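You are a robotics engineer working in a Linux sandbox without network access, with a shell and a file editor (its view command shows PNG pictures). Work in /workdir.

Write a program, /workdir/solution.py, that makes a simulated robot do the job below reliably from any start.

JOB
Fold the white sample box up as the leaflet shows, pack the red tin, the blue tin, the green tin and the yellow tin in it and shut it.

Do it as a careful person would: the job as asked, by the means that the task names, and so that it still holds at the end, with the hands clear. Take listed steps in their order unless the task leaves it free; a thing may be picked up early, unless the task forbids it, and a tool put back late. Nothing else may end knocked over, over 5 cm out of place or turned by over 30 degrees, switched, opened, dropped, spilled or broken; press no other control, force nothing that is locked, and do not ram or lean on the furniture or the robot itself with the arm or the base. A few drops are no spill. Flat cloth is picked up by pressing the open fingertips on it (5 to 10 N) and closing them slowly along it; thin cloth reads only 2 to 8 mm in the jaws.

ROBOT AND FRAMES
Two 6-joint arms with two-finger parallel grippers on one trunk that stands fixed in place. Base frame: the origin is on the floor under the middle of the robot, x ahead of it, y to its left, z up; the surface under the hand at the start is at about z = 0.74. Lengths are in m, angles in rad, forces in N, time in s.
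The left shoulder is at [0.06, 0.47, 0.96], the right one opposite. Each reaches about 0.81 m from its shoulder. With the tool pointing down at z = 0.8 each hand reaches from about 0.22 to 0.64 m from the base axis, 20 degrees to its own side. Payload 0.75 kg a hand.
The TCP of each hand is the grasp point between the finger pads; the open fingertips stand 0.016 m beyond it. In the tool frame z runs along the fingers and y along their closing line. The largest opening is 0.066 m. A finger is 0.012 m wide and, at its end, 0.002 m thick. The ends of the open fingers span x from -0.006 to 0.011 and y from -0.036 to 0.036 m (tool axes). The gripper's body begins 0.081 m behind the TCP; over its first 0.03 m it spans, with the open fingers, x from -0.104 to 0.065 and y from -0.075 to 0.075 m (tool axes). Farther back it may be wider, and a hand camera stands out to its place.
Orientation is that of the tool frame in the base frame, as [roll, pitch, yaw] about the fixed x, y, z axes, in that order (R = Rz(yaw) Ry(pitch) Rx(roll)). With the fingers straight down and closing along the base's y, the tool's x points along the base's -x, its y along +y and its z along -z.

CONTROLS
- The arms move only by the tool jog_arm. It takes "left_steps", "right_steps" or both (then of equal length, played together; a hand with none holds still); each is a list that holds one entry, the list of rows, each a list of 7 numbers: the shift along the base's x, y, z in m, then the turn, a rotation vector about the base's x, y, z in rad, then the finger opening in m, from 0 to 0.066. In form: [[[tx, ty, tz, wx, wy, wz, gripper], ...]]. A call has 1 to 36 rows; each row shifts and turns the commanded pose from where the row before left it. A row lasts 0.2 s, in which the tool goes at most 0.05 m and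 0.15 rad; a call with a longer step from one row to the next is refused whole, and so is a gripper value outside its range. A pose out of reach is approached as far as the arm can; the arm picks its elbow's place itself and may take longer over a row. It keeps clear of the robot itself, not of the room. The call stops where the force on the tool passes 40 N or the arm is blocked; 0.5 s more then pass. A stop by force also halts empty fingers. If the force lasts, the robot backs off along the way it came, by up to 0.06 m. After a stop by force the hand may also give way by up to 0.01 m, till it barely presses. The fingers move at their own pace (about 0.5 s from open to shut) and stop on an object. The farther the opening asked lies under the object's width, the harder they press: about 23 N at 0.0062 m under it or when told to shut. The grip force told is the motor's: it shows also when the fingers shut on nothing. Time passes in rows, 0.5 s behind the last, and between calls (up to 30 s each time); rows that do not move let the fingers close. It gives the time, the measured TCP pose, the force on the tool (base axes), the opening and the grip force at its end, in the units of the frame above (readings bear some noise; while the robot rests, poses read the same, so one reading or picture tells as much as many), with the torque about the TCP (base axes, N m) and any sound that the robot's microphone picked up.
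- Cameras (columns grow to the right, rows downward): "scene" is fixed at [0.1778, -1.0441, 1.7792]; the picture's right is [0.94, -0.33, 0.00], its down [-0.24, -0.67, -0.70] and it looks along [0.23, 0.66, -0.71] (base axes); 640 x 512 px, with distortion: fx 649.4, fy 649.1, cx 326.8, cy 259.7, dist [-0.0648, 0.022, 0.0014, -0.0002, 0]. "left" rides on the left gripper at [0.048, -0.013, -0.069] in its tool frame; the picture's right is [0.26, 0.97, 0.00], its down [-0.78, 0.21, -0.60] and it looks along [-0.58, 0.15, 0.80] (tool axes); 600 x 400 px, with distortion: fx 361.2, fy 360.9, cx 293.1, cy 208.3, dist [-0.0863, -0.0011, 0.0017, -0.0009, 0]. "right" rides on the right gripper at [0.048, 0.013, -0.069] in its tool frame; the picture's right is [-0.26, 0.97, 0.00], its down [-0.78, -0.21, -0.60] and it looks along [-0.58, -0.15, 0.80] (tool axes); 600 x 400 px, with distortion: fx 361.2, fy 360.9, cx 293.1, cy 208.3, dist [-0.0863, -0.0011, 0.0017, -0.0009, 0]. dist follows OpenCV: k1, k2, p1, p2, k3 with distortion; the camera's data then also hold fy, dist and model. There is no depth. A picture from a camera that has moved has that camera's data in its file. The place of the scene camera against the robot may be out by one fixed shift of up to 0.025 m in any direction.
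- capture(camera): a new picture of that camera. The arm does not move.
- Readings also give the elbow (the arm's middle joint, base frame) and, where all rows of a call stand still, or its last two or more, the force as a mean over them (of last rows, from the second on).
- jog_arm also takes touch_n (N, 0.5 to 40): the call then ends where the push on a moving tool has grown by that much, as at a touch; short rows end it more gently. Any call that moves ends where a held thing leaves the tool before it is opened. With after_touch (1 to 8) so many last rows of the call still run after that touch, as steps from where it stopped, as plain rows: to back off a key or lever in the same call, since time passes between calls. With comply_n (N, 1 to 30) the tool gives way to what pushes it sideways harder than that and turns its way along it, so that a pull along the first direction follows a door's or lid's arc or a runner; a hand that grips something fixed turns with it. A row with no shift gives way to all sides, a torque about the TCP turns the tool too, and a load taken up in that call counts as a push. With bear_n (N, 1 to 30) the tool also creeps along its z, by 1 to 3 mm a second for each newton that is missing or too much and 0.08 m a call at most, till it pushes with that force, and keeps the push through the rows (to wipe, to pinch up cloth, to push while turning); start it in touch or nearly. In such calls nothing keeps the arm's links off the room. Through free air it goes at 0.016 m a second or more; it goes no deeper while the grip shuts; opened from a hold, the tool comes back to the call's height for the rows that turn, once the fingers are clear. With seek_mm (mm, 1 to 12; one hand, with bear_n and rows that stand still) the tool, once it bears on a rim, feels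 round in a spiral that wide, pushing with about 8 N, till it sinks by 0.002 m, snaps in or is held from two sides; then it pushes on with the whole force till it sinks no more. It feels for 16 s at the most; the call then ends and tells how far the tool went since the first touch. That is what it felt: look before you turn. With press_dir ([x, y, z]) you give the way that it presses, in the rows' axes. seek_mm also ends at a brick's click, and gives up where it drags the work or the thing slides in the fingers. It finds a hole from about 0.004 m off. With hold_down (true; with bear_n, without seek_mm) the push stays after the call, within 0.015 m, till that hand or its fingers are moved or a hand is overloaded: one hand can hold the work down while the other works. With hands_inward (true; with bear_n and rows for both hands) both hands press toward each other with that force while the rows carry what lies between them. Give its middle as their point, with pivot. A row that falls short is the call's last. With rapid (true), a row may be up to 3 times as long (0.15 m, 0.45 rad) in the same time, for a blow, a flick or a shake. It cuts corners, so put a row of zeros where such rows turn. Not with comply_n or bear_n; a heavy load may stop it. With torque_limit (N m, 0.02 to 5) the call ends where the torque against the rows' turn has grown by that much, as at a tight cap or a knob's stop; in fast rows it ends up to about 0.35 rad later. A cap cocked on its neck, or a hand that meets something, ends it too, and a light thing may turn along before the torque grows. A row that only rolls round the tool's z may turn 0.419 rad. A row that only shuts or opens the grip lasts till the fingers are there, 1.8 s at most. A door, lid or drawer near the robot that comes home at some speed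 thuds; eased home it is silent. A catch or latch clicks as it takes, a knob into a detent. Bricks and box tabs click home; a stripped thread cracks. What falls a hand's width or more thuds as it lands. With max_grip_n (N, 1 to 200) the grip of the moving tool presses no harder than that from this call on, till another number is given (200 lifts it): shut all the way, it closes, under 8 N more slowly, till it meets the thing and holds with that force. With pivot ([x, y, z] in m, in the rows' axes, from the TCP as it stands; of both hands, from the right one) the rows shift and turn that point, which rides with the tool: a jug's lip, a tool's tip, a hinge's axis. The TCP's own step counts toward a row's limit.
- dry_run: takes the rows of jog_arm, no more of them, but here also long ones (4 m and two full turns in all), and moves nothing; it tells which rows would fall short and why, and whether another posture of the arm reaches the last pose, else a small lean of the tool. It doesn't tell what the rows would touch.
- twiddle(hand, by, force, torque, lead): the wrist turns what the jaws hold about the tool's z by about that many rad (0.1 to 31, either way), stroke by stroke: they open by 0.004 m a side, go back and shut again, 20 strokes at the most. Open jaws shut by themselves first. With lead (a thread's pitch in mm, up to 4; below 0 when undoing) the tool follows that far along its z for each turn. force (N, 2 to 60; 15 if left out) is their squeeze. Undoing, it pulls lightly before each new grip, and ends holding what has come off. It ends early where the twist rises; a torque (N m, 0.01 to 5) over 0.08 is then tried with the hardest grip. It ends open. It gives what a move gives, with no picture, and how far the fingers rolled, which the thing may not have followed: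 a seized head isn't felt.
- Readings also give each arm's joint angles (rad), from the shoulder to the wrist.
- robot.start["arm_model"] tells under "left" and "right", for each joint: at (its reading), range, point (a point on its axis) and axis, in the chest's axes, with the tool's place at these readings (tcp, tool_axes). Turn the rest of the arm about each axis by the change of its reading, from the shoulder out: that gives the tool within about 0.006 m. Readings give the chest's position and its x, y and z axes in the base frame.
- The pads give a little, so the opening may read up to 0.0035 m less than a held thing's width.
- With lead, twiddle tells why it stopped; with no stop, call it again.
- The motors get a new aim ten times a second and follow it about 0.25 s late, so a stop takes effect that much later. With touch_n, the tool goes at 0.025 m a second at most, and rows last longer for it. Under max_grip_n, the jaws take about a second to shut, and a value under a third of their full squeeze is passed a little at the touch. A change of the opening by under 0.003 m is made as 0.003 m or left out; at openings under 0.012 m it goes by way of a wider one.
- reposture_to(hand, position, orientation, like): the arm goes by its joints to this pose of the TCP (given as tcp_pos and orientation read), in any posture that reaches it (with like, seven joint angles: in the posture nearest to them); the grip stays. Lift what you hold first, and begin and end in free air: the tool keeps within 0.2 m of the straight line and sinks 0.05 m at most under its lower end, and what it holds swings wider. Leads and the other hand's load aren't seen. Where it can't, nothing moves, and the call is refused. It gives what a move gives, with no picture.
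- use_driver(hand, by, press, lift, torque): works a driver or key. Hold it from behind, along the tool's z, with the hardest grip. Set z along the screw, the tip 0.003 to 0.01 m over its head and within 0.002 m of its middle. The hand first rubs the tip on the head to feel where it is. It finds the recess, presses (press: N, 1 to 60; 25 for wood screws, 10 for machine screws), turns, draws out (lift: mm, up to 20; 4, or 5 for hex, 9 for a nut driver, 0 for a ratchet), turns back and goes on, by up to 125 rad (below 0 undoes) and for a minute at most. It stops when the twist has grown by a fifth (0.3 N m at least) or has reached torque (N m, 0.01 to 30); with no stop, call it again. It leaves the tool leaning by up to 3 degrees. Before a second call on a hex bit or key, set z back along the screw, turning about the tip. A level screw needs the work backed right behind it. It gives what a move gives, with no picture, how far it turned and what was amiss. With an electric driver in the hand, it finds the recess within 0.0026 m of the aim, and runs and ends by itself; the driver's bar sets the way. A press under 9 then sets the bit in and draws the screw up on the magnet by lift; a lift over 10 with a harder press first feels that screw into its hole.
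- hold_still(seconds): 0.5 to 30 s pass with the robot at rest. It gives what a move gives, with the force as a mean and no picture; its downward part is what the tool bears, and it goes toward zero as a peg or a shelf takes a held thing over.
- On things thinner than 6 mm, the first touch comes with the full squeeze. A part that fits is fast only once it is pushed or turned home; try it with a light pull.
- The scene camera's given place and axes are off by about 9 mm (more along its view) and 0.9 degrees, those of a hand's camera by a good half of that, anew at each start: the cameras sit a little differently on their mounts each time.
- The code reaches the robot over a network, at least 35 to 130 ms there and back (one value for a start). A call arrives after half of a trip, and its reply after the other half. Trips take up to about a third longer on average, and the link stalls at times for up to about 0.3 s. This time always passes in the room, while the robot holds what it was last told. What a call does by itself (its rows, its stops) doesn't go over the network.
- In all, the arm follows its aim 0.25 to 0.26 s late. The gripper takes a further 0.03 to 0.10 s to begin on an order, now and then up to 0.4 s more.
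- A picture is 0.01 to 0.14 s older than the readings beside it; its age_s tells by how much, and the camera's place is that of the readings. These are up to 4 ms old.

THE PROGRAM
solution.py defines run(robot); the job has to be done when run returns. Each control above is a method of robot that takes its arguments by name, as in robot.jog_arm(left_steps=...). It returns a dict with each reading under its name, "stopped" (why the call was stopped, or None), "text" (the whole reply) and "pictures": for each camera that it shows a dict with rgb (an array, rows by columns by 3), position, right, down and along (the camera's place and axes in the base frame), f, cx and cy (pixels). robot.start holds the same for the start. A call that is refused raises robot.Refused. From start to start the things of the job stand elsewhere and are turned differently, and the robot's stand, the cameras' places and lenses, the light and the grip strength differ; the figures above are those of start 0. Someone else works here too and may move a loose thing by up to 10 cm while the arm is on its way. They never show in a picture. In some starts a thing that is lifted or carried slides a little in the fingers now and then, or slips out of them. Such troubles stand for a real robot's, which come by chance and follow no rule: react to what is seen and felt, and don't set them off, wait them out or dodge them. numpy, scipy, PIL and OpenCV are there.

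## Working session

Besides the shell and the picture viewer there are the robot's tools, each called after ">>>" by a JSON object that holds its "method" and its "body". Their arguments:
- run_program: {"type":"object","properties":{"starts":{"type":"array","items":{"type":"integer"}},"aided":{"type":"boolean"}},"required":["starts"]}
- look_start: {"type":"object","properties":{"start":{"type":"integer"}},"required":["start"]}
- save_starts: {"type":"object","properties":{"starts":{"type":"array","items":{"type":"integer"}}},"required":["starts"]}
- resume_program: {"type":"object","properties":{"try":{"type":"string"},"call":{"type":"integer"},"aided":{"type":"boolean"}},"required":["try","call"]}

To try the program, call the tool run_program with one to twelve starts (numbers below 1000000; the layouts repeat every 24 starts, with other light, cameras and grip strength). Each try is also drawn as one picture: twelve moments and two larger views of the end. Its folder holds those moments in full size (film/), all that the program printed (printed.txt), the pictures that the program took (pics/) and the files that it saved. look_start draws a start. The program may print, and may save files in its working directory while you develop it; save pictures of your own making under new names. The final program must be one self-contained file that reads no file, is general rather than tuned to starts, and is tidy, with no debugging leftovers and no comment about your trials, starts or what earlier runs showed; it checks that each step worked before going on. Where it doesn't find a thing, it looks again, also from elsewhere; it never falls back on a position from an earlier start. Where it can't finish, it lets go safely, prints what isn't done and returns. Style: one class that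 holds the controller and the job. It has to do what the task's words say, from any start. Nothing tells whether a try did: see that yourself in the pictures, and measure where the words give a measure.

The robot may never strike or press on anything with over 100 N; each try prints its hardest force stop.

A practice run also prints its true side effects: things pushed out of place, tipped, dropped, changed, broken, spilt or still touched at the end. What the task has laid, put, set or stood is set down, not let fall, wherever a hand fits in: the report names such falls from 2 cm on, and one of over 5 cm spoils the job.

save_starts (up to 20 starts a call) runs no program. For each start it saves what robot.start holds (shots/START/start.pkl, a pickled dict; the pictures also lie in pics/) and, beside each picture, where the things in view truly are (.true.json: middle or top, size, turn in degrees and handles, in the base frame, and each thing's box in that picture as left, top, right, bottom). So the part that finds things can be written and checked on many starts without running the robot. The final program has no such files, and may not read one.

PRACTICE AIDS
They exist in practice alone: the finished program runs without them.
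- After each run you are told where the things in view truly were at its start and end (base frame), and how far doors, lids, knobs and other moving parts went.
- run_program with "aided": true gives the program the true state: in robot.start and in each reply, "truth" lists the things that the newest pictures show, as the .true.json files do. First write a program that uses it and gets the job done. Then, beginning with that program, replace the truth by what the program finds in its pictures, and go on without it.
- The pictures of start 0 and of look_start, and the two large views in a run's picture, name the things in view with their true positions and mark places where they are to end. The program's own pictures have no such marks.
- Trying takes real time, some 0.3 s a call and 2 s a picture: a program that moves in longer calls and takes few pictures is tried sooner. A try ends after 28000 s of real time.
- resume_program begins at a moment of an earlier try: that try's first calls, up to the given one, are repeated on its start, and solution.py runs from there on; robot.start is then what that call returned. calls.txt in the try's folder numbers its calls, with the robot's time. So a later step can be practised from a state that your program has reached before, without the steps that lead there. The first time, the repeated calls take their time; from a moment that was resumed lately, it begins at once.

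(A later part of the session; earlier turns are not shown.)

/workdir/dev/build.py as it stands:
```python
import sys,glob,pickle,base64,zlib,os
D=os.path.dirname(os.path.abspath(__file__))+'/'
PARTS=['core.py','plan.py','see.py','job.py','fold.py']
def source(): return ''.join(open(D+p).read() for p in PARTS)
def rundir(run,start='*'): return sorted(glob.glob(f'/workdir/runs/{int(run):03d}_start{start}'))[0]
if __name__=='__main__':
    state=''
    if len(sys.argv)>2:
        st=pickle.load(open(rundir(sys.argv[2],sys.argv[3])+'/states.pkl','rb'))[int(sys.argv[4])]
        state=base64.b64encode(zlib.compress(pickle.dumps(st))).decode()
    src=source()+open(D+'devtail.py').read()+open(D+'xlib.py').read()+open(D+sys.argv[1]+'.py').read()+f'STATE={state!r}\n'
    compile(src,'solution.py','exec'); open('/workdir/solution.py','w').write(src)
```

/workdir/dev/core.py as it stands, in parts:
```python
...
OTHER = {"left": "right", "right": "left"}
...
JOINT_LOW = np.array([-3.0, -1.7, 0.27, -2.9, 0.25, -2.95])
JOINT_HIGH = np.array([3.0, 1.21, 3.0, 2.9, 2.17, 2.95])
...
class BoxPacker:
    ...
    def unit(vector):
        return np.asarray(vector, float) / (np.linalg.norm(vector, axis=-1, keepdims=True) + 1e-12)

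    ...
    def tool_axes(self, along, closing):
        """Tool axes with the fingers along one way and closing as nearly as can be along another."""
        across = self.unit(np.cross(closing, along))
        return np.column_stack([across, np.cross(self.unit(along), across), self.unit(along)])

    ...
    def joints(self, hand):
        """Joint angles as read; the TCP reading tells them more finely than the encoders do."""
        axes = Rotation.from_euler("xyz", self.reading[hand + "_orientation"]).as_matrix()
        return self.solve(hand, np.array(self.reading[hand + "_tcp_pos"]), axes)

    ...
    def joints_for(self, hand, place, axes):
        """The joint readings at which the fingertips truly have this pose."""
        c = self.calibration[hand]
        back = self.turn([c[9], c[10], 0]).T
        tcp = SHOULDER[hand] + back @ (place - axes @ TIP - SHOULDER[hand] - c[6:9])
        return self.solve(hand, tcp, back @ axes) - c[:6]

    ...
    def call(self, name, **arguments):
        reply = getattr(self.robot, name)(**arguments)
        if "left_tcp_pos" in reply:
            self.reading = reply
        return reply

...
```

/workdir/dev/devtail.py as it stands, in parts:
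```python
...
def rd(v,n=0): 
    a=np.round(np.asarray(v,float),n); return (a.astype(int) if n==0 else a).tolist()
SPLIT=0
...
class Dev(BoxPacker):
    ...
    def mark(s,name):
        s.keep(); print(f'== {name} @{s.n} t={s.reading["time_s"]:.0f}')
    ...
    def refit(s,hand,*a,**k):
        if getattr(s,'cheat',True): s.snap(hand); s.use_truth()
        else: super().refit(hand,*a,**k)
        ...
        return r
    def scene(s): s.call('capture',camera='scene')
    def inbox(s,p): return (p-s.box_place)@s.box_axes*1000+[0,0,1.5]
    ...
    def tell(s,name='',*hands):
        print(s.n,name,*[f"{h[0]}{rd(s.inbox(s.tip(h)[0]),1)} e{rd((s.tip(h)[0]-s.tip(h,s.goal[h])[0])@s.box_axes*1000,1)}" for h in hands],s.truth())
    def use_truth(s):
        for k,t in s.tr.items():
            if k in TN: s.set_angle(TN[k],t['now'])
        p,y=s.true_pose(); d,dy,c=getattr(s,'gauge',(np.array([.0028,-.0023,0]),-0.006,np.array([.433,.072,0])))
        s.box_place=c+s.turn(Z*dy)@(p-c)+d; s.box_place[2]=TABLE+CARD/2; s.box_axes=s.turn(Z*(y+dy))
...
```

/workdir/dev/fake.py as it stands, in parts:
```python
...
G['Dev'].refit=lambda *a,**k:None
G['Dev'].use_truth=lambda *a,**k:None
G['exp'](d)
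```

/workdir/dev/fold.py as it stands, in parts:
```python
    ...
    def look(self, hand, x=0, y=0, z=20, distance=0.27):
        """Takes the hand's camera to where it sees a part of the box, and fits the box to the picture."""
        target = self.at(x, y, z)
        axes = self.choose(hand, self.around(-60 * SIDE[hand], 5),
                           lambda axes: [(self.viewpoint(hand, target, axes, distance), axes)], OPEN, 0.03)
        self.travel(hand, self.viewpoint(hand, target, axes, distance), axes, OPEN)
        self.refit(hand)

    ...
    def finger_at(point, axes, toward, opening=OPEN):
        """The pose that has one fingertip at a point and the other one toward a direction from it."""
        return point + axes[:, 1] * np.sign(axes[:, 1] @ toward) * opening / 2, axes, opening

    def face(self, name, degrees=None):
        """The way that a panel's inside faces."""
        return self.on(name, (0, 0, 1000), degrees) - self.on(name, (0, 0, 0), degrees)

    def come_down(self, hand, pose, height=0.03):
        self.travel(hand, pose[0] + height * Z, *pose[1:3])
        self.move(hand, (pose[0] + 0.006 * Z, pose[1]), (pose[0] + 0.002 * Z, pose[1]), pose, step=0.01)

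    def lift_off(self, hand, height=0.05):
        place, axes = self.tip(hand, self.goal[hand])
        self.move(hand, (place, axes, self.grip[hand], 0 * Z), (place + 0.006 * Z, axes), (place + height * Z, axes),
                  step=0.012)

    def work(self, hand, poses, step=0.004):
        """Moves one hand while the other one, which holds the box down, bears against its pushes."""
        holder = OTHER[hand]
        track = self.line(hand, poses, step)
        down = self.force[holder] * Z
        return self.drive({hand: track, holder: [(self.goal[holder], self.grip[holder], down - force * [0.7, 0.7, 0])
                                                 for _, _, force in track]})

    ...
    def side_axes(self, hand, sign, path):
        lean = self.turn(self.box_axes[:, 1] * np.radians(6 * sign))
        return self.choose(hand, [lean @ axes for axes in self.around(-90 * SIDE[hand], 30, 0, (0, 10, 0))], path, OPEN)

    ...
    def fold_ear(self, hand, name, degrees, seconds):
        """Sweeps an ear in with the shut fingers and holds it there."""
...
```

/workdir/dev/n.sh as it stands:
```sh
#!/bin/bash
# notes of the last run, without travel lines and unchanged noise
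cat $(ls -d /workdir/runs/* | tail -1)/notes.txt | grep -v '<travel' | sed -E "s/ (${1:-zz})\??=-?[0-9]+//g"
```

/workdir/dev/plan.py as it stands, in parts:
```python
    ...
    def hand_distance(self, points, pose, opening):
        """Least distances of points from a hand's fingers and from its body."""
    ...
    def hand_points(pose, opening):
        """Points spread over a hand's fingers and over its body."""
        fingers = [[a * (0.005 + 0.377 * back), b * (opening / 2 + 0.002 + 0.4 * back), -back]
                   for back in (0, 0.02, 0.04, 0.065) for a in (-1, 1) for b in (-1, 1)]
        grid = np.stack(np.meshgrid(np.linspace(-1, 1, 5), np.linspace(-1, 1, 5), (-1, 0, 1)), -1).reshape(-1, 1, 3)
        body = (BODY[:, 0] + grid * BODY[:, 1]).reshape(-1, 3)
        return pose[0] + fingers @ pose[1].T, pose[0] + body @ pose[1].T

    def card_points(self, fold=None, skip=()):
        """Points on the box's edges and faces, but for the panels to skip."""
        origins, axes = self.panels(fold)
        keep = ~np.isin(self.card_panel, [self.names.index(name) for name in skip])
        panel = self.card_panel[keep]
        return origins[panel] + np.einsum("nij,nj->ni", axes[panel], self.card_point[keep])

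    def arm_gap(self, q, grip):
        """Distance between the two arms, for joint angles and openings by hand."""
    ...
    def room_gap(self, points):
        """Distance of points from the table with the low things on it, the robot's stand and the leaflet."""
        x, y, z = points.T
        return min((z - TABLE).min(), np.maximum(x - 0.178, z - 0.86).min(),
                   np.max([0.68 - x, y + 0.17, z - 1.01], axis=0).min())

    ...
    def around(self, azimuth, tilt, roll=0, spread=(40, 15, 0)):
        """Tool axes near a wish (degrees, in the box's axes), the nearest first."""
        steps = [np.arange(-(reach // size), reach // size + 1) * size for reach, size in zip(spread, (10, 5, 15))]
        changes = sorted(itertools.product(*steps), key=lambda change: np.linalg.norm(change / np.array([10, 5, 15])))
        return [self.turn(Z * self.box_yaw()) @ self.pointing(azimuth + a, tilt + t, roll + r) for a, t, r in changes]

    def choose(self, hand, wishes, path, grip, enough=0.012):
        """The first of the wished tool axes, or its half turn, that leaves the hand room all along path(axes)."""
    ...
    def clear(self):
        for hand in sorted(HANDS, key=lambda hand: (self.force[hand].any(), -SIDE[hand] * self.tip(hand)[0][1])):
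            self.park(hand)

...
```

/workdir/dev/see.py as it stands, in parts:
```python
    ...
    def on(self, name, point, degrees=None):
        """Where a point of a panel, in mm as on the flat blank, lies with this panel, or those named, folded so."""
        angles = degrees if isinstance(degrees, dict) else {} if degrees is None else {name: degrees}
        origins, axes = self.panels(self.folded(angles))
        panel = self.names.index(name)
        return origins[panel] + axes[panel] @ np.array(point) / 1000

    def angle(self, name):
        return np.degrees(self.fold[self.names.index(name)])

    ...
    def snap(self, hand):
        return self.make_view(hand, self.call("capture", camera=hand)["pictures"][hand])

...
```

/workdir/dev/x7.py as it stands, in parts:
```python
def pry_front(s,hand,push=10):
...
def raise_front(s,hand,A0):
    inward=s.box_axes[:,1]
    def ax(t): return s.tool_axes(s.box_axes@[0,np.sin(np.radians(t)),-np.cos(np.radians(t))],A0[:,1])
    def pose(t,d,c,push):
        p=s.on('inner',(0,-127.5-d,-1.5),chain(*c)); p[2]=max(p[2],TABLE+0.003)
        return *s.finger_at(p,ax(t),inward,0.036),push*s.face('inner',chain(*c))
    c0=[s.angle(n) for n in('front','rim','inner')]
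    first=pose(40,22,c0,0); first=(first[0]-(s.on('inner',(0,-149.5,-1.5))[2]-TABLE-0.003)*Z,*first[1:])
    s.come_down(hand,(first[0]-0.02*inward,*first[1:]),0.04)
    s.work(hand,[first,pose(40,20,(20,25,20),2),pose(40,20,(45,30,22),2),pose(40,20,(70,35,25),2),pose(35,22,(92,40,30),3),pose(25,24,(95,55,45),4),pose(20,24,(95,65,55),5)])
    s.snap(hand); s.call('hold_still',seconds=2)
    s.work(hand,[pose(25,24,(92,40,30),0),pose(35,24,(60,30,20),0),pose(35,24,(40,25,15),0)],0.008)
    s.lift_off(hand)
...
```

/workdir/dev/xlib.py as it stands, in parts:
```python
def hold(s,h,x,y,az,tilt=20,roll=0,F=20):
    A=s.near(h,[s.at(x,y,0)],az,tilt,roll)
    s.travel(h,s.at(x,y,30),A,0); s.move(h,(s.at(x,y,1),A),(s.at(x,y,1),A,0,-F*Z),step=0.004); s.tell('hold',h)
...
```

>>> {"method": "resume_program", "body": {"try": "022_start7", "call": 149, "aided": true}}

```text
start 7: the program ran to its end; ended at 492 s after 27 calls; force stops 0; side effects: sample box is still touched; picture: runs/026_start7/film.png
truly, at the start (base frame, m): white sample box middle [0.433, 0.072, 0.741], turned 1.0 degrees; red tin middle [0.402, -0.24, 0.754], turned -100.0 degrees; white sample box inside top [0.433, 0.074, 0.743], turned 1.0 degrees; blue tin middle [0.479, -0.237, 0.754], turned -91.0 degrees; green tin middle [0.557, -0.234, 0.754], turned -82.0 degrees; yellow tin middle [0.635, -0.231, 0.754], turned -73.0 degrees; white sample box left side middle [0.321, 0.07, 0.741], turned to 0.0 degrees (shut 90.0, open 0.0); tin carrier middle [0.518, -0.235, 0.743], turned -88.0 degrees; green cloth middle [0.51, -0.414, 0.758], its own corners [[0.488, -0.306, 0.741], [0.493, -0.423, 0.745], [0.501, -0.579, 0.741], [0.6, -0.346, 0.741]], 38% lying open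; white sample box left front ear middle [0.324, -0.032, 0.741], turned to -0.0 degrees (shut 90.0, open 0.0); white sample box left back ear middle [0.32, 0.17, 0.741], turned to 0.0 degrees (shut 90.0, open 0.0); white sample box front wall middle [0.435, -0.029, 0.741], turned to -0.0 degrees (shut 90.0, open 0.0); white sample box wall top middle [0.436, -0.052, 0.741], turned to -0.0 degrees (shut 90.0, open 0.0); white sample box back wall middle [0.43, 0.174, 0.741], turned to -0.0 degrees (shut 90.0, open 0.0); white sample box inner wall middle [0.436, -0.074, 0.741], turned to -0.0 degrees (shut 90.0, open 0.0); white sample box right side middle [0.544, 0.075, 0.741], turned to 0.0 degrees (shut 90.0, open 0.0)
truly, at the end (base frame, m): white sample box middle [0.405, 0.007, 0.741], turned -3.0 degrees; red tin middle [0.402, -0.24, 0.754], turned -100.0 degrees; white sample box inside top [0.405, 0.009, 0.743], turned -3.0 degrees; blue tin middle [0.479, -0.237, 0.754], turned -91.0 degrees; green tin middle [0.557, -0.234, 0.754], turned -82.0 degrees; yellow tin middle [0.635, -0.231, 0.754], turned -73.0 degrees; white sample box back wall middle [0.411, 0.108, 0.741], turned to 0.0 degrees (shut 90.0, open 0.0); white sample box left back ear middle [0.333, 0.091, 0.767], turned to 86.7 degrees (shut 90.0, open 0.0); white sample box right back ear middle [0.486, 0.083, 0.767], turned to 84.7 degrees (shut 90.0, open 0.0); white sample box left side middle [0.308, 0.013, 0.76], turned to 71.0 degrees (shut 90.0, open 0.0); white sample box right side middle [0.503, 0.002, 0.76], turned to 71.3 degrees (shut 90.0, open 0.0); white sample box inner wall middle [0.4, -0.094, 0.8], turned to 7.3 degrees (shut 90.0, open 0.0); white sample box lid middle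 [0.416, 0.204, 0.742], turned to -0.0 degrees (shut 90.0, open 0.0); white sample box front wall middle [0.4, -0.085, 0.758], turned to 57.9 degrees (shut 90.0, open 0.0); white sample box left front ear middle [0.326, -0.067, 0.768], turned to 89.8 degrees (shut 90.0, open 0.0); white sample box right front ear middle [0.476, -0.075, 0.768], turned to 88.4 degrees (shut 90.0, open 0.0)
truly, parts that move: white sample box left side turns from 90 (shut) to 0 (open) degrees: 0 at the start, 0 to 76.8 on the way, 71 at the end; white sample box left front ear turns from 90 (shut) to 0 (open) degrees: -0 at the start, -0 to 146 on the way, 89.8 at the end; white sample box left back ear turns from 90 (shut) to 0 (open) degrees: 0 at the start, 0 to 86.7 on the way, 86.7 at the end; white sample box front wall turns from 90 (shut) to 0 (open) degrees: -0 at the start, -0.1 to 102.6 on the way, 57.9 at the end; white sample box wall top turns from 90 (shut) to 0 (open) degrees: -0 at the start, -0 to 54.9 on the way, 29 at the end; white sample box back wall turns from 90 (shut) to 0 (open) degrees: -0 at the start, -0 to -0 on the way, 0 at the end; white sample box inner wall turns from 90 (shut) to 0 (open) degrees: -0 at the start, -0 to 19.5 on the way, 7.3 at the end; white sample box right side turns from 90 (shut) to 0 (open) degrees: 0 at the start, 0 to 72.6 on the way, 71.3 at the end
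== pried @158 t=461
158  box [405, 8, 741] y-3 t0 sL=77 feL=90 beL=87 rim=17 inner=6 sR=71 beR=85 feR=88
174  box [405, 7, 741] y-3 t0 sL=71 feL=90 beL=87 front=58 rim=29 inner=7 sR=71 beR=85 feR=88
== end @176 t=492
```

```bash
cd /workdir; dev/n.sh 'beL|beR'
```

```text
151: l[3, 47, 6] e[3, -3, 4] g0 F14 box [403, 9, 741] y-3 t0 sL=77 feL=90 sR=71 feR=88 <come_down
152: l[4, 47, 6] e[4, -3, 4] g0 F26 box [404, 8, 741] y-3 t0 sL=77 feL=90 sR=71 feR=88 <hold
154: r[6, -136, 7] e[1, 0, 2] g66 F6 box [404, 8, 741] y-3 t0 sL=77 feL=90 sR=71 feR=88 <come_down
155: l[1, 49, 6] e[4, -3, 4] g0 F27 r[6, -114, 38] e[2, -7, -4] g66 F33 box [405, 8, 741] y-3 t0 sL=77 feL=90 rim=37 inner=18 sR=71 feR=88 <work
156: box [405, 8, 741] y-3 t0 sL=77 feL=90 rim=38 inner=20 sR=71 feR=88 <pry_front
157: l[1, 49, 6] e[4, -3, 4] g0 F30 r[6, -132, 61] e[1, -1, -1] g66 F10 box [405, 8, 741] y-3 t0 sL=77 feL=90 rim=17 inner=6 sR=71 feR=88 <work
160: r[2, -154, 16] e[2, 0, 1] g36 F11 box [405, 8, 741] y-3 t0 sL=77 feL=90 rim=17 inner=6 sR=71 feR=88 <come_down
161: l[1, 49, 6] e[5, -4, 4] g0 F29 r[1, -135, 15] e[1, -1, 0] g36 F15 box [405, 8, 741] y-3 t0 sL=77 feL=90 rim=17 inner=6 sR=71 feR=88 <work
162: l[1, 49, 6] e[5, -4, 4] g0 F28 r[0, -121, 45] e[0, -2, -4] g36 F12 box [405, 7, 742] y-3 t0 sL=77 feL=90 front=20 rim=26 inner=10 sR=71 feR=88 <work
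163: l[1, 49, 6] e[5, -4, 4] g0 F28 r[0, -98, 65] e[0, -2, -2] g36 F9 box [405, 7, 741] y-3 t0 sL=77 feL=90 front=45 rim=32 inner=13 sR=71 feR=88 <work
164: l[1, 49, 6] e[5, -4, 4] g0 F28 r[2, -70, 72] e[2, -3, -1] g36 F17 box [405, 7, 741] y-3 t0 sL=77 feL=90 front=75 rim=29 inner=12 sR=71 feR=88 <work
165: l[1, 49, 6] e[5, -4, 4] g0 F26 r[2, -42, 64] e[2, -2, 0] g36 F19 box [405, 7, 741] y-3 t0 sL=74 feL=132 front=98 rim=37 inner=14 sR=71 feR=124 <work
166: l[1, 49, 6] e[5, -4, 4] g0 F25 r[2, -34, 54] e[2, -2, 7] g36 F29 box [405, 7, 741] y-3 t0 sL=72 feL=145 front=102 rim=53 inner=15 sR=72 feR=142 <work
167: l[1, 49, 6] e[5, -4, 4] g0 F25 r[3, -33, 52] e[3, 1, 16] g36 F34 box [405, 7, 741] y-3 t0 sL=71 feL=144 front=103 rim=54 inner=15 sR=72 feR=143 <work
169: box [405, 7, 741] y-3 t0 sL=72 feL=146 front=103 rim=55 inner=15 sR=73 feR=145 <raise_front
170: l[1, 49, 6] e[5, -4, 4] g0 F25 r[3, -38, 62] e[3, -1, 0] g36 F18 box [405, 7, 741] y-3 t0 sL=71 feL=127 front=99 rim=42 inner=11 sR=71 feR=127 <work
171: l[1, 49, 6] e[5, -4, 4] g0 F24 r[1, -80, 75] e[1, -1, -1] g36 F17 box [405, 7, 741] y-3 t0 sL=71 feL=90 front=64 rim=30 inner=8 sR=71 feR=88 <work
172: l[1, 49, 6] e[5, -4, 4] g0 F22 r[2, -106, 65] e[2, -1, -1] g36 F17 box [405, 7, 741] y-3 t0 sL=71 feL=90 front=58 rim=29 inner=7 sR=71 feR=88 <work
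173: r[0, -107, 115] e[0, -2, -2] g36 F9 box [405, 7, 741] y-3 t0 sL=71 feL=90 front=58 rim=29 inner=7 sR=71 feR=88 <lift_off
```

```bash
cd /workdir
cat > dev/x8.py <<'E'
def chain(f,r,i): return {'front':f,'rim':r,'inner':i}
def lock_front(s,hand):
    ex,ey,ez=s.box_axes.T
    def span(near,far,A):
        c=s.unit(far-near); along=np.cross(c,ex)
        return (near+far)/2,s.tool_axes(along,c*np.sign(A[:,1]@ey)),np.linalg.norm(far-near)
    def free(c,off,A):
        far=s.on('inner',(0,-127.5-25,-1.5-off),chain(*c)); return span(far-0.04*s.unit(ey+ez),far,A)
    def both(c,h,off,A):
        return span(s.on('front',(0,-81.5-h,-1.5-off),chain(*c)),s.on('inner',(0,-127.5-25,-1.5),chain(*c)),A)
    c0=[s.angle(n) for n in('front','rim','inner')]
    def path(A):
        return [free(c0,14,A),free(c0,0,A),free((72,32,10),0,A),both((84,42,14),30,4,A),both((82,58,20),26,3,A),both((80,72,28),22,1,A),both((81,80,34),20,0,A),both((82,86,41),18,0,A),both((84,90,48),17,0,A),both((86,90,58),16,0,A),both((88,90,68),15,0,A),both((90,90,78),14,0,A),both((90,90,88),14,0,A)]
    A=s.choose(hand,s.around(0,0,0,(0,0,0)),path,0.03)
    P=path(A)
    s.come_down(hand,P[0],0.04); s.work(hand,P[1:]); s.snap(hand)
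    s.work(hand,[(*P[-1][:2],0)]); s.call('hold_still',seconds=2); s.snap(hand); s.snap(OTHER[hand])
    s.work(hand,[(*P[-1][:2],0.04)]); s.lift_off(hand)
def exp(s):
    global SPLIT; SPLIT=1
    s.use_truth()
    lock_front(s,'right'); s.refit('right'); s.tell(); s.look('right',0,-60)
E
python3 dev/build.py x8 26 7 174 && python3 dev/fake.py
```

```text
Traceback (most recent call last):
  File "/workdir/dev/fake.py", line 31, in <module>
    G['exp'](d)
    ~~~~~~~~^^^
  File "/workdir/solution.py", line 1048, in exp
    lock_front(s,'right'); s.refit('right'); s.tell(); s.look('right',0,-60)
    ~~~~~~~~~~^^^^^^^^^^^
  File "/workdir/solution.py", line 1040, in lock_front
    A=s.choose(hand,s.around(0,0,0,(0,0,0)),path,0.03)
  File "/workdir/solution.py", line 348, in choose
    raise Unfinished(f"the {hand} hand has no room for its work")
Unfinished: the right hand has no room for its work
```

```bash
cd /workdir; python3 - <<'E'
p='/workdir/dev/devtail.py'; s=open(p).read()
s=s.replace("    def scene(s)",'''    def choose(s,hand,wishes,path,grip,*a,**k):
        try: return super().choose(hand,wishes,path,grip,*a,**k)
        except Unfinished:
            o=OTHER[hand]
            for A in(wishes[0],wishes[0]*[-1,-1,1]):
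                T=[]
                for p in path(A):
                    q=s.joints_for(hand,*p[:2]); T.append([*np.degrees(np.minimum(q-JOINT_LOW,JOINT_HIGH-q)),1000*s.room_gap(s.hand_points(p[:2],grip)[1]),1000*s.hand_distance(s.card_points(),p[:2],grip)[1],1000*s.arm_gap({hand:q,o:s.joints(o)},{hand:grip,o:s.grip[o]})])
                print('  why (joints, room, card, arm):',rd(np.min(T,0)),'at',rd(np.argmin(T,0)))
            raise
    def scene(s)''')
open(p,'w').write(s)
E
python3 dev/build.py x8 26 7 174 && python3 dev/fake.py 2>&1 | grep -e why -e Unf -e '!!'
```

```text
  why (joints, room, card, arm): [122, 21, 55, 77, 15, 114, -3, 43, 29] at [12, 12, 12, 0, 5, 12, 0, 3, 12]
  why (joints, room, card, arm): [121, 22, 55, 75, 14, -9, -3, 43, 28] at [12, 12, 1, 0, 5, 5, 0, 3, 12]
    raise Unfinished(f"the {hand} hand has no room for its work")
Unfinished: the right hand has no room for its work
```

```bash
cd /workdir; sed -i "s/^G\['Dev'\].use_truth=lambda/if G['STATE'] and d.tr and getattr(d,'cheat',True): d.use_truth()\nG['Dev'].use_truth=lambda/" dev/fake.py; python3 dev/build.py x8 26 7 174 && python3 dev/fake.py 2>&1 | grep -e why -e Unf -e '!!' -e Error
```

```text
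(no output)
```

>>> {"method": "resume_program", "body": {"try": "026_start7", "call": 174, "aided": true}}

```text
start 7: the program ran to its end; ended at 524 s after 24 calls; force stops 0; side effects: sample box is still touched; picture: runs/027_start7/film.png
truly, at the start (base frame, m): white sample box middle [0.433, 0.072, 0.741], turned 1.0 degrees; red tin middle [0.402, -0.24, 0.754], turned -100.0 degrees; white sample box inside top [0.433, 0.074, 0.743], turned 1.0 degrees; blue tin middle [0.479, -0.237, 0.754], turned -91.0 degrees; green tin middle [0.557, -0.234, 0.754], turned -82.0 degrees; yellow tin middle [0.635, -0.231, 0.754], turned -73.0 degrees; white sample box left side middle [0.321, 0.07, 0.741], turned to 0.0 degrees (shut 90.0, open 0.0); tin carrier middle [0.518, -0.235, 0.743], turned -88.0 degrees; green cloth middle [0.51, -0.414, 0.758], its own corners [[0.488, -0.306, 0.741], [0.493, -0.423, 0.745], [0.501, -0.579, 0.741], [0.6, -0.346, 0.741]], 38% lying open; white sample box left front ear middle [0.324, -0.032, 0.741], turned to -0.0 degrees (shut 90.0, open 0.0); white sample box left back ear middle [0.32, 0.17, 0.741], turned to 0.0 degrees (shut 90.0, open 0.0); white sample box front wall middle [0.435, -0.029, 0.741], turned to -0.0 degrees (shut 90.0, open 0.0); white sample box wall top middle [0.436, -0.052, 0.741], turned to -0.0 degrees (shut 90.0, open 0.0); white sample box back wall middle [0.43, 0.174, 0.741], turned to -0.0 degrees (shut 90.0, open 0.0); white sample box inner wall middle [0.436, -0.074, 0.741], turned to -0.0 degrees (shut 90.0, open 0.0); white sample box right side middle [0.544, 0.075, 0.741], turned to 0.0 degrees (shut 90.0, open 0.0)
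truly, at the end (base frame, m): white sample box middle [0.406, 0.008, 0.741], turned -3.0 degrees; red tin middle [0.402, -0.24, 0.754], turned -100.0 degrees; white sample box inside top [0.406, 0.009, 0.743], turned -3.0 degrees; blue tin middle [0.479, -0.237, 0.754], turned -91.0 degrees; green tin middle [0.557, -0.234, 0.754], turned -82.0 degrees; yellow tin middle [0.635, -0.231, 0.754], turned -73.0 degrees; white sample box back wall middle [0.411, 0.109, 0.742], turned to 0.0 degrees (shut 90.0, open 0.0); white sample box left back ear middle [0.337, 0.091, 0.765], turned to 86.7 degrees (shut 90.0, open 0.0); white sample box right back ear middle [0.484, 0.084, 0.765], turned to 84.7 degrees (shut 90.0, open 0.0); white sample box left side middle [0.311, 0.012, 0.761], turned to 79.6 degrees (shut 90.0, open 0.0); white sample box right side middle [0.501, 0.003, 0.761], turned to 77.8 degrees (shut 90.0, open 0.0); white sample box lid middle [0.416, 0.205, 0.742], turned to -0.0 degrees (shut 90.0, open 0.0); white sample box inner wall middle [0.401, -0.088, 0.799], turned to 24.7 degrees (shut 90.0, open 0.0); white sample box front wall middle [0.401, -0.084, 0.758], turned to 58.0 degrees (shut 90.0, open 0.0); white sample box left front ear middle [0.331, -0.067, 0.765], turned to 89.8 degrees (shut 90.0, open 0.0); white sample box wall top middle [0.401, -0.095, 0.778], turned to 29.0 degrees (shut 90.0, open 0.0)
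truly, parts that move: white sample box left side turns from 90 (shut) to 0 (open) degrees: 0 at the start, 0 to 81.5 on the way, 79.6 at the end; white sample box left front ear turns from 90 (shut) to 0 (open) degrees: -0 at the start, -0 to 146 on the way, 89.8 at the end; white sample box left back ear turns from 90 (shut) to 0 (open) degrees: 0 at the start, 0 to 86.7 on the way, 86.7 at the end; white sample box front wall turns from 90 (shut) to 0 (open) degrees: -0 at the start, -0.1 to 102.6 on the way, 58 at the end; white sample box wall top turns from 90 (shut) to 0 (open) degrees: -0 at the start, -0 to 54.9 on the way, 29 at the end; white sample box back wall turns from 90 (shut) to 0 (open) degrees: -0 at the start, -0 to -0 on the way, 0 at the end; white sample box inner wall turns from 90 (shut) to 0 (open) degrees: -0 at the start, -0 to 49.9 on the way, 24.7 at the end; white sample box right side turns from 90 (shut) to 0 (open) degrees: 0 at the start, 0 to 81.5 on the way, 77.8 at the end
194 right hand out of reach, approached as far as the arm can row 1 (row 1: the arm can't take that pose from this posture; short by 0.0 m and 0.052 rad)
196  box [406, 8, 741] y-3 t0 sL=80 feL=90 beL=87 front=82 rim=35 inner=29 sR=78 beR=85 feR=88
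== end @198 t=524
```

```bash
cd /workdir; dev/n.sh 'beL|beR' | sed -E 's/l\[[^F]*F[0-9]+ //'
```

```text
176: r[2, -132, 55] e[2, -2, 1] g40 F13 box [405, 7, 741] y-3 t0 sL=71 feL=90 front=58 rim=29 inner=7 sR=71 feR=88 <come_down
177: r[0, -118, 52] e[0, -2, 0] g40 F13 box [405, 7, 741] y-3 t0 sL=71 feL=90 front=58 rim=29 inner=7 sR=71 feR=88 <work
178: r[1, -99, 56] e[1, -2, 1] g40 F14 box [405, 7, 741] y-3 t0 sL=71 feL=90 front=73 rim=29 inner=7 sR=71 feR=88 <work
179: r[2, -78, 50] e[2, -1, 3] g43 F16 box [405, 7, 741] y-3 t0 sL=71 feL=92 front=86 rim=35 inner=9 sR=71 feR=92 <work
180: r[2, -73, 47] e[2, 1, 6] g41 F5 box [405, 7, 741] y-3 t0 sL=72 feL=99 front=89 rim=42 inner=12 sR=72 feR=99 <work
181: r[2, -69, 43] e[2, 3, 10] g39 F16 box [405, 7, 741] y-3 t0 sL=74 feL=107 front=92 rim=50 inner=14 sR=74 feR=107 <work
182: r[3, -65, 42] e[3, 6, 13] g35 F18 box [405, 7, 741] y-3 t0 sL=77 feL=114 front=95 rim=52 inner=17 sR=76 feR=115 <work
183: r[3, -65, 42] e[3, 7, 17] g32 F24 box [405, 7, 741] y-3 t0 sL=78 feL=115 front=95 rim=53 inner=22 sR=77 feR=116 <work
184: r[3, -64, 42] e[3, 7, 20] g31 F28 box [405, 7, 741] y-3 t0 sL=78 feL=115 front=94 rim=49 inner=32 sR=78 feR=116 <work
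185: r[3, -65, 41] e[3, 8, 22] g29 F30 box [405, 7, 741] y-3 t0 sL=79 feL=114 front=94 rim=43 inner=45 sR=79 feR=115 <work
186: r[4, -65, 42] e[4, 9, 25] g25 F25 box [405, 7, 741] y-3 t0 sL=79 feL=115 front=94 rim=41 inner=49 sR=79 feR=115 <work
187: r[4, -65, 42] e[4, 11, 26] g25 F28 box [405, 7, 741] y-3 t0 sL=80 feL=114 front=94 rim=42 inner=50 sR=80 feR=115 <work
188: r[5, -66, 44] e[5, 11, 28] g18 F30 box [405, 7, 741] y-3 t0 sL=80 feL=115 front=94 rim=47 inner=44 sR=80 feR=116 <work
190: r[5, -67, 43] e[5, 11, 28] g16 F27 box [405, 8, 741] y-3 t0 sL=81 feL=116 front=94 rim=52 inner=39 sR=81 feR=117 <work
191: box [405, 8, 741] y-3 t0 sL=82 feL=116 front=93 rim=52 inner=38 sR=82 feR=117 <lock_front
194: r[7, -70, 46] e[7, 8, 30] g40 F1 box [406, 8, 741] y-3 t0 sL=80 feL=116 front=94 rim=50 inner=33 sR=80 feR=116 <work
195: r[2, -78, 64] e[2, -1, -1] g40 F8 box [406, 8, 741] y-3 t0 sL=80 feL=90 front=82 rim=35 inner=29 sR=78 feR=89 <lift_off
```

```bash
cd /workdir
cat > dev/x9.py <<'E'
def crush(s,hand,name,y,F):
    sign=np.sign(s.creases[s.names.index(name)][0][0]); inward=-sign*s.box_axes[:,0]
    def pose(axes,angle,push):
        point=s.on(name,(sign*121,y,-1.5),angle)+0.0047*axes[:,0]*np.sign(axes[2,0])
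        return *s.finger_at(point,axes,inward,0.02),push*s.face(name,angle)
    def path(axes): return [pose(axes,55,0),pose(axes,90,2),pose(axes,120,4),pose(axes,135,6),pose(axes,145,F*.5),pose(axes,152,F*.75),pose(axes,160,F)]
    axes=s.side_axes(hand,sign,path)
    s.come_down(hand,path(axes)[0],0.04); s.work(hand,path(axes)[1:]); s.call('hold_still',seconds=8)
    s.work(hand,[pose(axes,a,0) for a in(135,100,70,55)],0.008); s.lift_off(hand)
def exp(s):
    global SPLIT; SPLIT=1
    s.use_truth(); crush(s,'right','side right',-20,12); s.use_truth(); crush(s,'right','side left',-20,18)
E
python3 dev/build.py x9 22 7 106 && python3 dev/fake.py 2>&1 | grep -e why -e Unf -e '!!' -e Error
```

```text
(no output)
```

>>> {"method": "resume_program", "body": {"try": "022_start7", "call": 106, "aided": true}}

```text
start 7: the program ran to its end; ended at 355 s after 30 calls; force stops 0; side effects: sample box is still touched; picture: runs/028_start7/film.png
truly, at the start (base frame, m): white sample box middle [0.433, 0.072, 0.741], turned 1.0 degrees; red tin middle [0.402, -0.24, 0.754], turned -100.0 degrees; white sample box inside top [0.433, 0.074, 0.743], turned 1.0 degrees; blue tin middle [0.479, -0.237, 0.754], turned -91.0 degrees; green tin middle [0.557, -0.234, 0.754], turned -82.0 degrees; yellow tin middle [0.635, -0.231, 0.754], turned -73.0 degrees; white sample box left side middle [0.321, 0.07, 0.741], turned to 0.0 degrees (shut 90.0, open 0.0); tin carrier middle [0.518, -0.235, 0.743], turned -88.0 degrees; green cloth middle [0.51, -0.414, 0.758], its own corners [[0.488, -0.306, 0.741], [0.493, -0.423, 0.745], [0.501, -0.579, 0.741], [0.6, -0.346, 0.741]], 38% lying open; white sample box left front ear middle [0.324, -0.032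, 0.741], turned to -0.0 degrees (shut 90.0, open 0.0); white sample box left back ear middle [0.32, 0.17, 0.741], turned to 0.0 degrees (shut 90.0, open 0.0); white sample box front wall middle [0.435, -0.029, 0.741], turned to -0.0 degrees (shut 90.0, open 0.0); white sample box wall top middle [0.436, -0.052, 0.741], turned to -0.0 degrees (shut 90.0, open 0.0); white sample box back wall middle [0.43, 0.174, 0.741], turned to -0.0 degrees (shut 90.0, open 0.0); white sample box inner wall middle [0.436, -0.074, 0.741], turned to -0.0 degrees (shut 90.0, open 0.0); white sample box right side middle [0.544, 0.075, 0.741], turned to 0.0 degrees (shut 90.0, open 0.0)
truly, at the end (base frame, m): white sample box middle [0.402, 0.008, 0.741], turned -3.0 degrees; red tin middle [0.402, -0.24, 0.754], turned -100.0 degrees; white sample box inside top [0.402, 0.01, 0.743], turned -3.0 degrees; blue tin middle [0.479, -0.237, 0.754], turned -91.0 degrees; green tin middle [0.557, -0.234, 0.754], turned -82.0 degrees; yellow tin middle [0.635, -0.231, 0.754], turned -73.0 degrees; white sample box left side middle [0.309, 0.013, 0.761], turned to 88.0 degrees (shut 90.0, open 0.0); white sample box back wall middle [0.407, 0.109, 0.741], turned to 0.0 degrees (shut 90.0, open 0.0); white sample box right side middle [0.494, 0.003, 0.761], turned to 87.5 degrees (shut 90.0, open 0.0); white sample box left front ear middle [0.287, -0.081, 0.76], turned to -44.7 degrees (shut 90.0, open 0.0); white sample box front wall middle [0.396, -0.093, 0.742], turned to 0.0 degrees (shut 90.0, open 0.0); white sample box right back ear middle [0.514, 0.097, 0.76], turned to -41.6 degrees (shut 90.0, open 0.0); white sample box left back ear middle [0.299, 0.108, 0.76], turned to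 -44.8 degrees (shut 90.0, open 0.0); white sample box wall top middle [0.395, -0.116, 0.742], turned to -0.0 degrees (shut 90.0, open 0.0); white sample box right front ear middle [0.505, -0.094, 0.76], turned to -41.6 degrees (shut 90.0, open 0.0); white sample box inner wall middle [0.394, -0.138, 0.742], turned to -0.0 degrees (shut 90.0, open 0.0)
truly, parts that move: white sample box left side turns from 90 (shut) to 0 (open) degrees: 0 at the start, 0 to 161.1 on the way, 88 at the end; white sample box left front ear turns from 90 (shut) to 0 (open) degrees: -0 at the start, -78.9 to -0 on the way, -44.7 at the end; white sample box left back ear turns from 90 (shut) to 0 (open) degrees: 0 at the start, -78.9 to 0 on the way, -44.8 at the end; white sample box front wall turns from 90 (shut) to 0 (open) degrees: -0 at the start, -0 to -0 on the way, 0 at the end; white sample box wall top turns from 90 (shut) to 0 (open) degrees: -0 at the start, -0 to -0 on the way, -0 at the end; white sample box back wall turns from 90 (shut) to 0 (open) degrees: -0 at the start, -0 to -0 on the way, 0 at the end; white sample box inner wall turns from 90 (shut) to 0 (open) degrees: -0 at the start, -0 to -0 on the way, -0 at the end; white sample box right side turns from 90 (shut) to 0 (open) degrees: 0 at the start, 0 to 160 on the way, 87.5 at the end
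== end @136 t=355
```

```bash
cd /workdir; dev/n.sh 'beL|beR' | sed -E 's/l\[[^F]*F[0-9]+ //'
```

```text
109: r[101, -15, 30] e[1, 1, 2] g20 F8 box [401, 8, 741] y-3 t0 sL=82 sR=78 feR=-1 <come_down
110: r[82, -16, 32] e[-2, 0, -3] g20 F30 box [401, 8, 741] y-3 t0 sL=82 sR=92 feR=-1 <work
111: r[67, -16, 28] e[-2, 0, -3] g21 F28 box [401, 8, 741] y-3 t0 sL=82 sR=124 feR=-1 <work
112: r[62, -16, 26] e[0, -1, -1] g21 F27 box [401, 8, 741] y-3 t0 sL=82 sR=135 feR=-2 <work
113: r[61, -17, 25] e[3, -1, 2] g21 F26 box [401, 8, 741] y-3 t0 sL=82 sR=136 feR=-3 <work
114: r[60, -16, 24] e[4, 0, 4] g22 F17 box [401, 8, 741] y-3 t0 sL=82 sR=138 feR=-7 <work
115: r[59, -16, 22] e[4, 0, 6] g21 F23 box [401, 8, 741] y-3 t0 sL=82 sR=143 feR=-18 <work
116: box [401, 8, 741] y-3 t0 sL=82 sR=160 feR=-77 <crush
117: r[64, -16, 27] e[2, 0, 0] g20 F7 box [401, 8, 741] y-3 t0 sL=82 sR=130 feR=-42 <work
118: r[79, -17, 35] e[1, -1, 1] g20 F24 box [401, 8, 741] y-3 t0 sL=82 sR=98 feR=-42 <work
119: r[93, -16, 32] e[0, 0, 0] g20 F26 box [401, 8, 741] y-3 t0 sL=82 sR=94 feR=-42 <work
120: r[100, -16, 30] e[0, 0, 2] g20 F27 box [401, 8, 741] y-3 t0 sL=82 sR=88 feR=-42 <work
121: r[100, -17, 76] e[0, -1, -3] g20 F8 box [401, 8, 741] y-3 t0 sL=82 sR=88 feR=-42 <lift_off
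124: r[-99, -15, 30] e[1, 1, 2] g20 F7 box [401, 8, 741] y-3 t0 sL=82 sR=88 feR=-42 <come_down
125: r[-82, -17, 35] e[2, -1, 1] g20 F12 box [401, 8, 741] y-3 t0 sL=93 sR=88 feR=-42 <work
126: r[-67, -17, 31] e[1, -1, 0] g21 F18 box [401, 8, 741] y-3 t0 sL=121 sR=88 feR=-42 <work
127: r[-61, -17, 26] e[1, -1, 0] g21 F20 box [401, 8, 741] y-3 t0 sL=135 feL=-2 sR=88 feR=-42 <work
128: r[-58, -17, 24] e[0, -1, 1] g22 F30 box [401, 8, 741] y-3 t0 sL=142 feL=-12 sR=88 feR=-42 <work
129: r[-56, -17, 22] e[0, -1, 2] g22 F31 box [401, 8, 741] y-3 t0 sL=147 feL=-26 sR=88 feR=-42 <work
130: r[-54, -17, 16] e[1, -1, 0] g21 F28 box [401, 8, 741] y-3 t0 sL=160 feL=-71 sR=88 feR=-42 <work
131: box [402, 8, 741] y-3 t0 sL=161 feL=-79 sR=88 feR=-42 <crush
132: r[-62, -16, 27] e[0, 0, 0] g20 F15 box [402, 8, 741] y-3 t0 sL=135 feL=-45 sR=88 feR=-42 <work
133: r[-77, -15, 33] e[1, 0, -1] g20 F17 box [402, 8, 741] y-3 t0 sL=102 feL=-45 sR=88 feR=-42 <work
134: r[-92, -15, 33] e[1, 0, 1] g20 F18 box [402, 8, 741] y-3 t0 sL=96 feL=-45 sR=88 feR=-42 <work
135: r[-99, -17, 28] e[1, -1, 0] g20 F6 box [402, 8, 741] y-3 t0 sL=90 feL=-45 sR=88 feR=-42 <work
136: r[-100, -17, 77] e[0, -1, -1] g20 F9 box [402, 8, 741] y-3 t0 sL=88 feL=-45 sR=88 feR=-42 <lift_off
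```

```bash
cd /workdir
python3 - <<'E'
s7=open('/workdir/dev/x7.py').read(); s8=open('/workdir/dev/x8.py').read()
a=s7[:s7.index('def exp')]; b=s8[s8.index('def lock_front'):s8.index('def exp')]
a=a.replace("pose(40,20,(20,25,20),2),pose(40,20,(45,30,22),2),pose(40,20,(70,35,25),2),pose(35,22,(92,40,30),3),pose(25,24,(95,55,45),4),pose(20,24,(95,65,55),5)]","pose(40,20,(20,25,10),2.5),pose(40,20,(45,30,12),2.5),pose(40,20,(70,30,12),2.5),pose(40,20,(88,32,12),2.5)]")
a=a.replace("[pose(25,24,(92,40,30),0),pose(35,24,(60,30,20),0),pose(35,24,(40,25,15),0)]","[pose(40,20,(70,20,8),0),pose(40,20,(45,15,6),0)]")
b=b.replace("""return span(s.on('front',(0,-81.5-h,-1.5-off),chain(*c)),s.on('inner',(0,-127.5-25,-1.5),chain(*c)),A)""",
"""return *span(s.on('front',(0,-81.5-h,-1.5-off),chain(*c)),s.on('inner',(0,-127.5-25,-1.5),chain(*c)),A),np.interp(sum(c),[140,180,220,260],[3,5,4,0])*s.unit(s.face('inner',chain(*c))*[1,sum(c)<180,1])""")
open('/workdir/dev/xlib.py','w').write(a+b)
E
cat > dev/x9.py <<'E'
def exp(s):
    global SPLIT
    s.use_truth()
    for n in('front ear right','front ear left'):
        s.fold_ear('right',n,160,3); s.refit('right'); s.tell(n)
    s.clear(); s.hold('right',0,0); s.use_truth()
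    for n in('back ear right','back ear left'):
        s.fold_ear('left',n,160,3); s.refit('left'); s.tell(n)
    s.clear(); s.hold('left',0,50); s.use_truth(); s.mark('ears')
    A=pry_front(s,'right'); s.refit('right'); s.mark('pried'); s.tell()
    raise_front(s,'right',A); s.refit('right'); s.tell(); s.mark('raised')
    SPLIT=1
    lock_front(s,'right'); s.refit('right'); s.tell(); s.look('right',0,-60)
E
sed -i "s/^    s.lift_off(hand)$/    s.lift_off(hand); s.set_angle('front',50); s.set_angle('rim',17); s.set_angle('inner',6)/" dev/xlib.py
python3 dev/build.py x9 28 7 136 && python3 dev/fake.py 2>&1 | grep -e why -e Unf -e '!!' -e Error
```

```text
(no output)
```

>>> {"method": "resume_program", "body": {"try": "028_start7", "call": 136, "aided": true}}

```text
start 7: the program ran to its end; ended at 509 s after 55 calls; force stops 1, the hardest at 40 N; side effects: none; picture: runs/029_start7/film.png
truly, at the start (base frame, m): white sample box middle [0.433, 0.072, 0.741], turned 1.0 degrees; red tin middle [0.402, -0.24, 0.754], turned -100.0 degrees; white sample box inside top [0.433, 0.074, 0.743], turned 1.0 degrees; blue tin middle [0.479, -0.237, 0.754], turned -91.0 degrees; green tin middle [0.557, -0.234, 0.754], turned -82.0 degrees; yellow tin middle [0.635, -0.231, 0.754], turned -73.0 degrees; white sample box left side middle [0.321, 0.07, 0.741], turned to 0.0 degrees (shut 90.0, open 0.0); tin carrier middle [0.518, -0.235, 0.743], turned -88.0 degrees; green cloth middle [0.51, -0.414, 0.758], its own corners [[0.488, -0.306, 0.741], [0.493, -0.423, 0.745], [0.501, -0.579, 0.741], [0.6, -0.346, 0.741]], 38% lying open; white sample box left front ear middle [0.324, -0.032, 0.741], turned to -0.0 degrees (shut 90.0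, open 0.0); white sample box left back ear middle [0.32, 0.17, 0.741], turned to 0.0 degrees (shut 90.0, open 0.0); white sample box front wall middle [0.435, -0.029, 0.741], turned to -0.0 degrees (shut 90.0, open 0.0); white sample box wall top middle [0.436, -0.052, 0.741], turned to -0.0 degrees (shut 90.0, open 0.0); white sample box back wall middle [0.43, 0.174, 0.741], turned to -0.0 degrees (shut 90.0, open 0.0); white sample box inner wall middle [0.436, -0.074, 0.741], turned to -0.0 degrees (shut 90.0, open 0.0); white sample box right side middle [0.544, 0.075, 0.741], turned to 0.0 degrees (shut 90.0, open 0.0)
truly, at the end (base frame, m): white sample box middle [0.431, 0.023, 0.742], turned 11.0 degrees; red tin middle [0.402, -0.24, 0.754], turned -100.0 degrees; white sample box inside top [0.43, 0.025, 0.743], turned 11.0 degrees; blue tin middle [0.48, -0.236, 0.754], turned -92.0 degrees; green tin middle [0.557, -0.234, 0.754], turned -82.0 degrees; yellow tin middle [0.635, -0.231, 0.754], turned -73.0 degrees; white sample box back wall middle [0.411, 0.123, 0.742], turned to -0.0 degrees (shut 90.0, open 0.0); white sample box right side middle [0.52, 0.041, 0.761], turned to 92.3 degrees (shut 90.0, open 0.0); white sample box right back ear middle [0.516, 0.137, 0.761], turned to -41.5 degrees (shut 90.0, open 0.0); white sample box left side middle [0.342, 0.006, 0.761], turned to 94.0 degrees (shut 90.0, open 0.0); white sample box left back ear middle [0.309, 0.095, 0.762], turned to -44.7 degrees (shut 90.0, open 0.0); white sample box inner wall middle [0.459, -0.12, 0.742], turned to -0.0 degrees (shut 90.0, open 0.0); white sample box wall top middle [0.455, -0.098, 0.742], turned to 0.5 degrees (shut 90.0, open 0.0); white sample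 box lid middle [0.392, 0.217, 0.741], turned to 0.0 degrees (shut 90.0, open 0.0); white sample box front wall middle [0.451, -0.076, 0.742], turned to 0.0 degrees (shut 90.0, open 0.0); white sample box right front ear middle [0.519, -0.053, 0.76], turned to 53.7 degrees (shut 90.0, open 0.0)
truly, parts that move: white sample box left side turns from 90 (shut) to 0 (open) degrees: 0 at the start, 0 to 161.1 on the way, 94 at the end; white sample box left front ear turns from 90 (shut) to 0 (open) degrees: -0 at the start, -78.9 to 39.5 on the way, 6.1 at the end; white sample box left back ear turns from 90 (shut) to 0 (open) degrees: 0 at the start, -78.9 to 0 on the way, -44.7 at the end; white sample box front wall turns from 90 (shut) to 0 (open) degrees: -0 at the start, -0 to -0 on the way, 0 at the end; white sample box wall top turns from 90 (shut) to 0 (open) degrees: -0 at the start, -0 to 0.5 on the way, 0.5 at the end; white sample box back wall turns from 90 (shut) to 0 (open) degrees: -0 at the start, -0 to -0 on the way, -0 at the end; white sample box inner wall turns from 90 (shut) to 0 (open) degrees: -0 at the start, -0 to -0 on the way, -0 at the end; white sample box right side turns from 90 (shut) to 0 (open) degrees: 0 at the start, 0 to 160 on the way, 92.3 at the end
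144 front ear right box [411, 15, 741] y5 t0 sL=88 feL=-45 beL=-45 sR=92 beR?=-42 feR=54
147 STOP stopped in row 20 (right hand): the force on the tool passed its limit at 40 N (the readings are from after the stop); the commanded pose is now the measured one
151 front ear left box [430, 22, 742] y11 t0 sL=94 feL=6 beL=-45 sR=92 beR?=-42 feR=54
164 back ear right box [430, 23, 741] y11 t0 sL=94 feL=6 beL?=-45 sR=92 beR=-42 feR=54
171 back ear left box [431, 23, 741] y11 t0 sL=94 feL=6 beL=-45 sR=92 beR?=-42 feR=54
== ears @177 t=475
== pried @183 t=490
183  box [431, 23, 742] y11 t0 sL=94 feL=6 beL=-45 sR=92 beR?=-42 feR=54
191  box [431, 23, 742] y11 t0 sL=94 feL?=6 beL=-45 sR=92 beR=-42 feR=54
== raised @191 t=509
  why (joints, room, card, arm): [124, 11, 36, 102, 33, 131, -17, 53, 29] at [12, 12, 12, 3, 5, 12, 0, 3, 12]
  why (joints, room, card, arm): [123, 13, 39, 101, 32, -9, -17, 53, 29] at [12, 12, 12, 3, 5, 5, 0, 3, 12]
Traceback (most recent call last):
  File "solution.py", line 1011, in run
    try: exp(s)
         ~~~^^^
  File "solution.py", line 1072, in exp
    lock_front(s,'right'); s.refit('right'); s.tell(); s.look('right',0,-60)
    ~~~~~~~~~~^^^^^^^^^^^
  File "solution.py", line 1055, in lock_front
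    A=s.choose(hand,s.around(0,0,0,(0,0,0)),path,0.03)
  File "solution.py", line 973, in choose
    try: return super().choose(hand,wishes,path,grip,*a,**k)
                ~~~~~~~~~~~~~~^^^^^^^^^^^^^^^^^^^^^^^^^^^^^^
  File "solution.py", line 348, in choose
    raise Unfinished(f"the {hand} hand has no room for its work")
<run_path>.Unfinished: the right hand has no room for its work

== end @191 t=509
```

```bash
cd /workdir; dev/n.sh 'beL|beR' | sed -E 's/l\[[^F]*F[0-9]+ //' | tail -22
```

```text
159: box [430, 23, 741] y11 t0 sL=94 feL=6 sR=92 feR=54 <come_down
160: r[1, -52, 5] e[1, -52, 3] g0 F23 box [430, 23, 741] y11 t0 sL=94 feL=6 sR=92 feR=54 <work
161: box [430, 23, 741] y11 t0 sL=94 feL=6 sR=92 feR=54 <fold_ear
162: r[1, -52, 5] e[1, -52, 3] g0 F26 box [430, 23, 741] y11 t0 sL=94 feL=6 sR=92 feR=54 <work
163: box [430, 23, 741] y11 t0 sL=94 feL=6 sR=92 feR=54 <lift_off
166: box [430, 23, 741] y11 t0 sL=94 feL=6 sR=92 feR=54 <come_down
167: r[1, -53, 5] e[1, -52, 3] g0 F24 box [430, 23, 741] y11 t0 sL=94 feL=6 sR=92 feR=54 <work
168: box [430, 23, 741] y11 t0 sL=94 feL=6 sR=92 feR=54 <fold_ear
169: r[1, -53, 5] e[1, -52, 3] g0 F24 box [431, 23, 741] y11 t0 sL=94 feL=6 sR=92 feR=54 <work
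170: box [431, 23, 741] y11 t0 sL=94 feL=6 sR=92 feR=54 <lift_off
173: r[0, -52, 80] e[1, -51, 8] g0 F8 box [431, 23, 742] y11 t0 sL=94 feL=6 sR=92 feR=54 <lift_off
176: box [431, 23, 742] y11 t0 sL=94 feL=6 sR=92 feR=54 <come_down
177: box [431, 23, 742] y11 t0 sL=94 feL=6 sR=92 feR=54 <hold
179: r[6, -189, 11] e[1, -52, 6] g66 F7 box [431, 23, 742] y11 t0 sL=94 feL=6 sR=92 feR=54 <come_down
180: r[-6, -149, 38] e[-11, -43, -5] g66 F18 box [431, 23, 742] y11 t0 sL=94 feL=6 sR=92 feR=54 <work
181: box [431, 23, 742] y11 t0 sL=94 feL=6 sR=92 feR=54 <pry_front
182: r[7, -185, 69] e[2, -53, 6] g66 F8 box [431, 23, 742] y11 t0 sL=94 feL=6 sR=92 feR=54 <work
185: r[1, -209, 25] e[1, -53, 8] g36 F16 box [431, 23, 742] y11 t0 sL=94 feL?=6 sR=92 feR=54 <come_down
186: r[-2, -105, 78] e[-2, -51, 4] g36 F16 box [431, 23, 742] y11 t0 sL=94 feL=6 sR=92 feR=54 <work
188: box [431, 23, 742] y11 t0 sL=94 feL=6 sR=92 feR=54 <raise_front
189: r[4, -162, 73] e[4, -53, 9] g36 F17 box [431, 23, 742] y11 t0 sL=94 feL?=6 sR=92 feR=54 <work
190: r[2, -163, 120] e[2, -55, 6] g36 F8 box [431, 23, 742] y11 t0 sL=94 feL?=6 sR=92 feR=54 <lift_off
```

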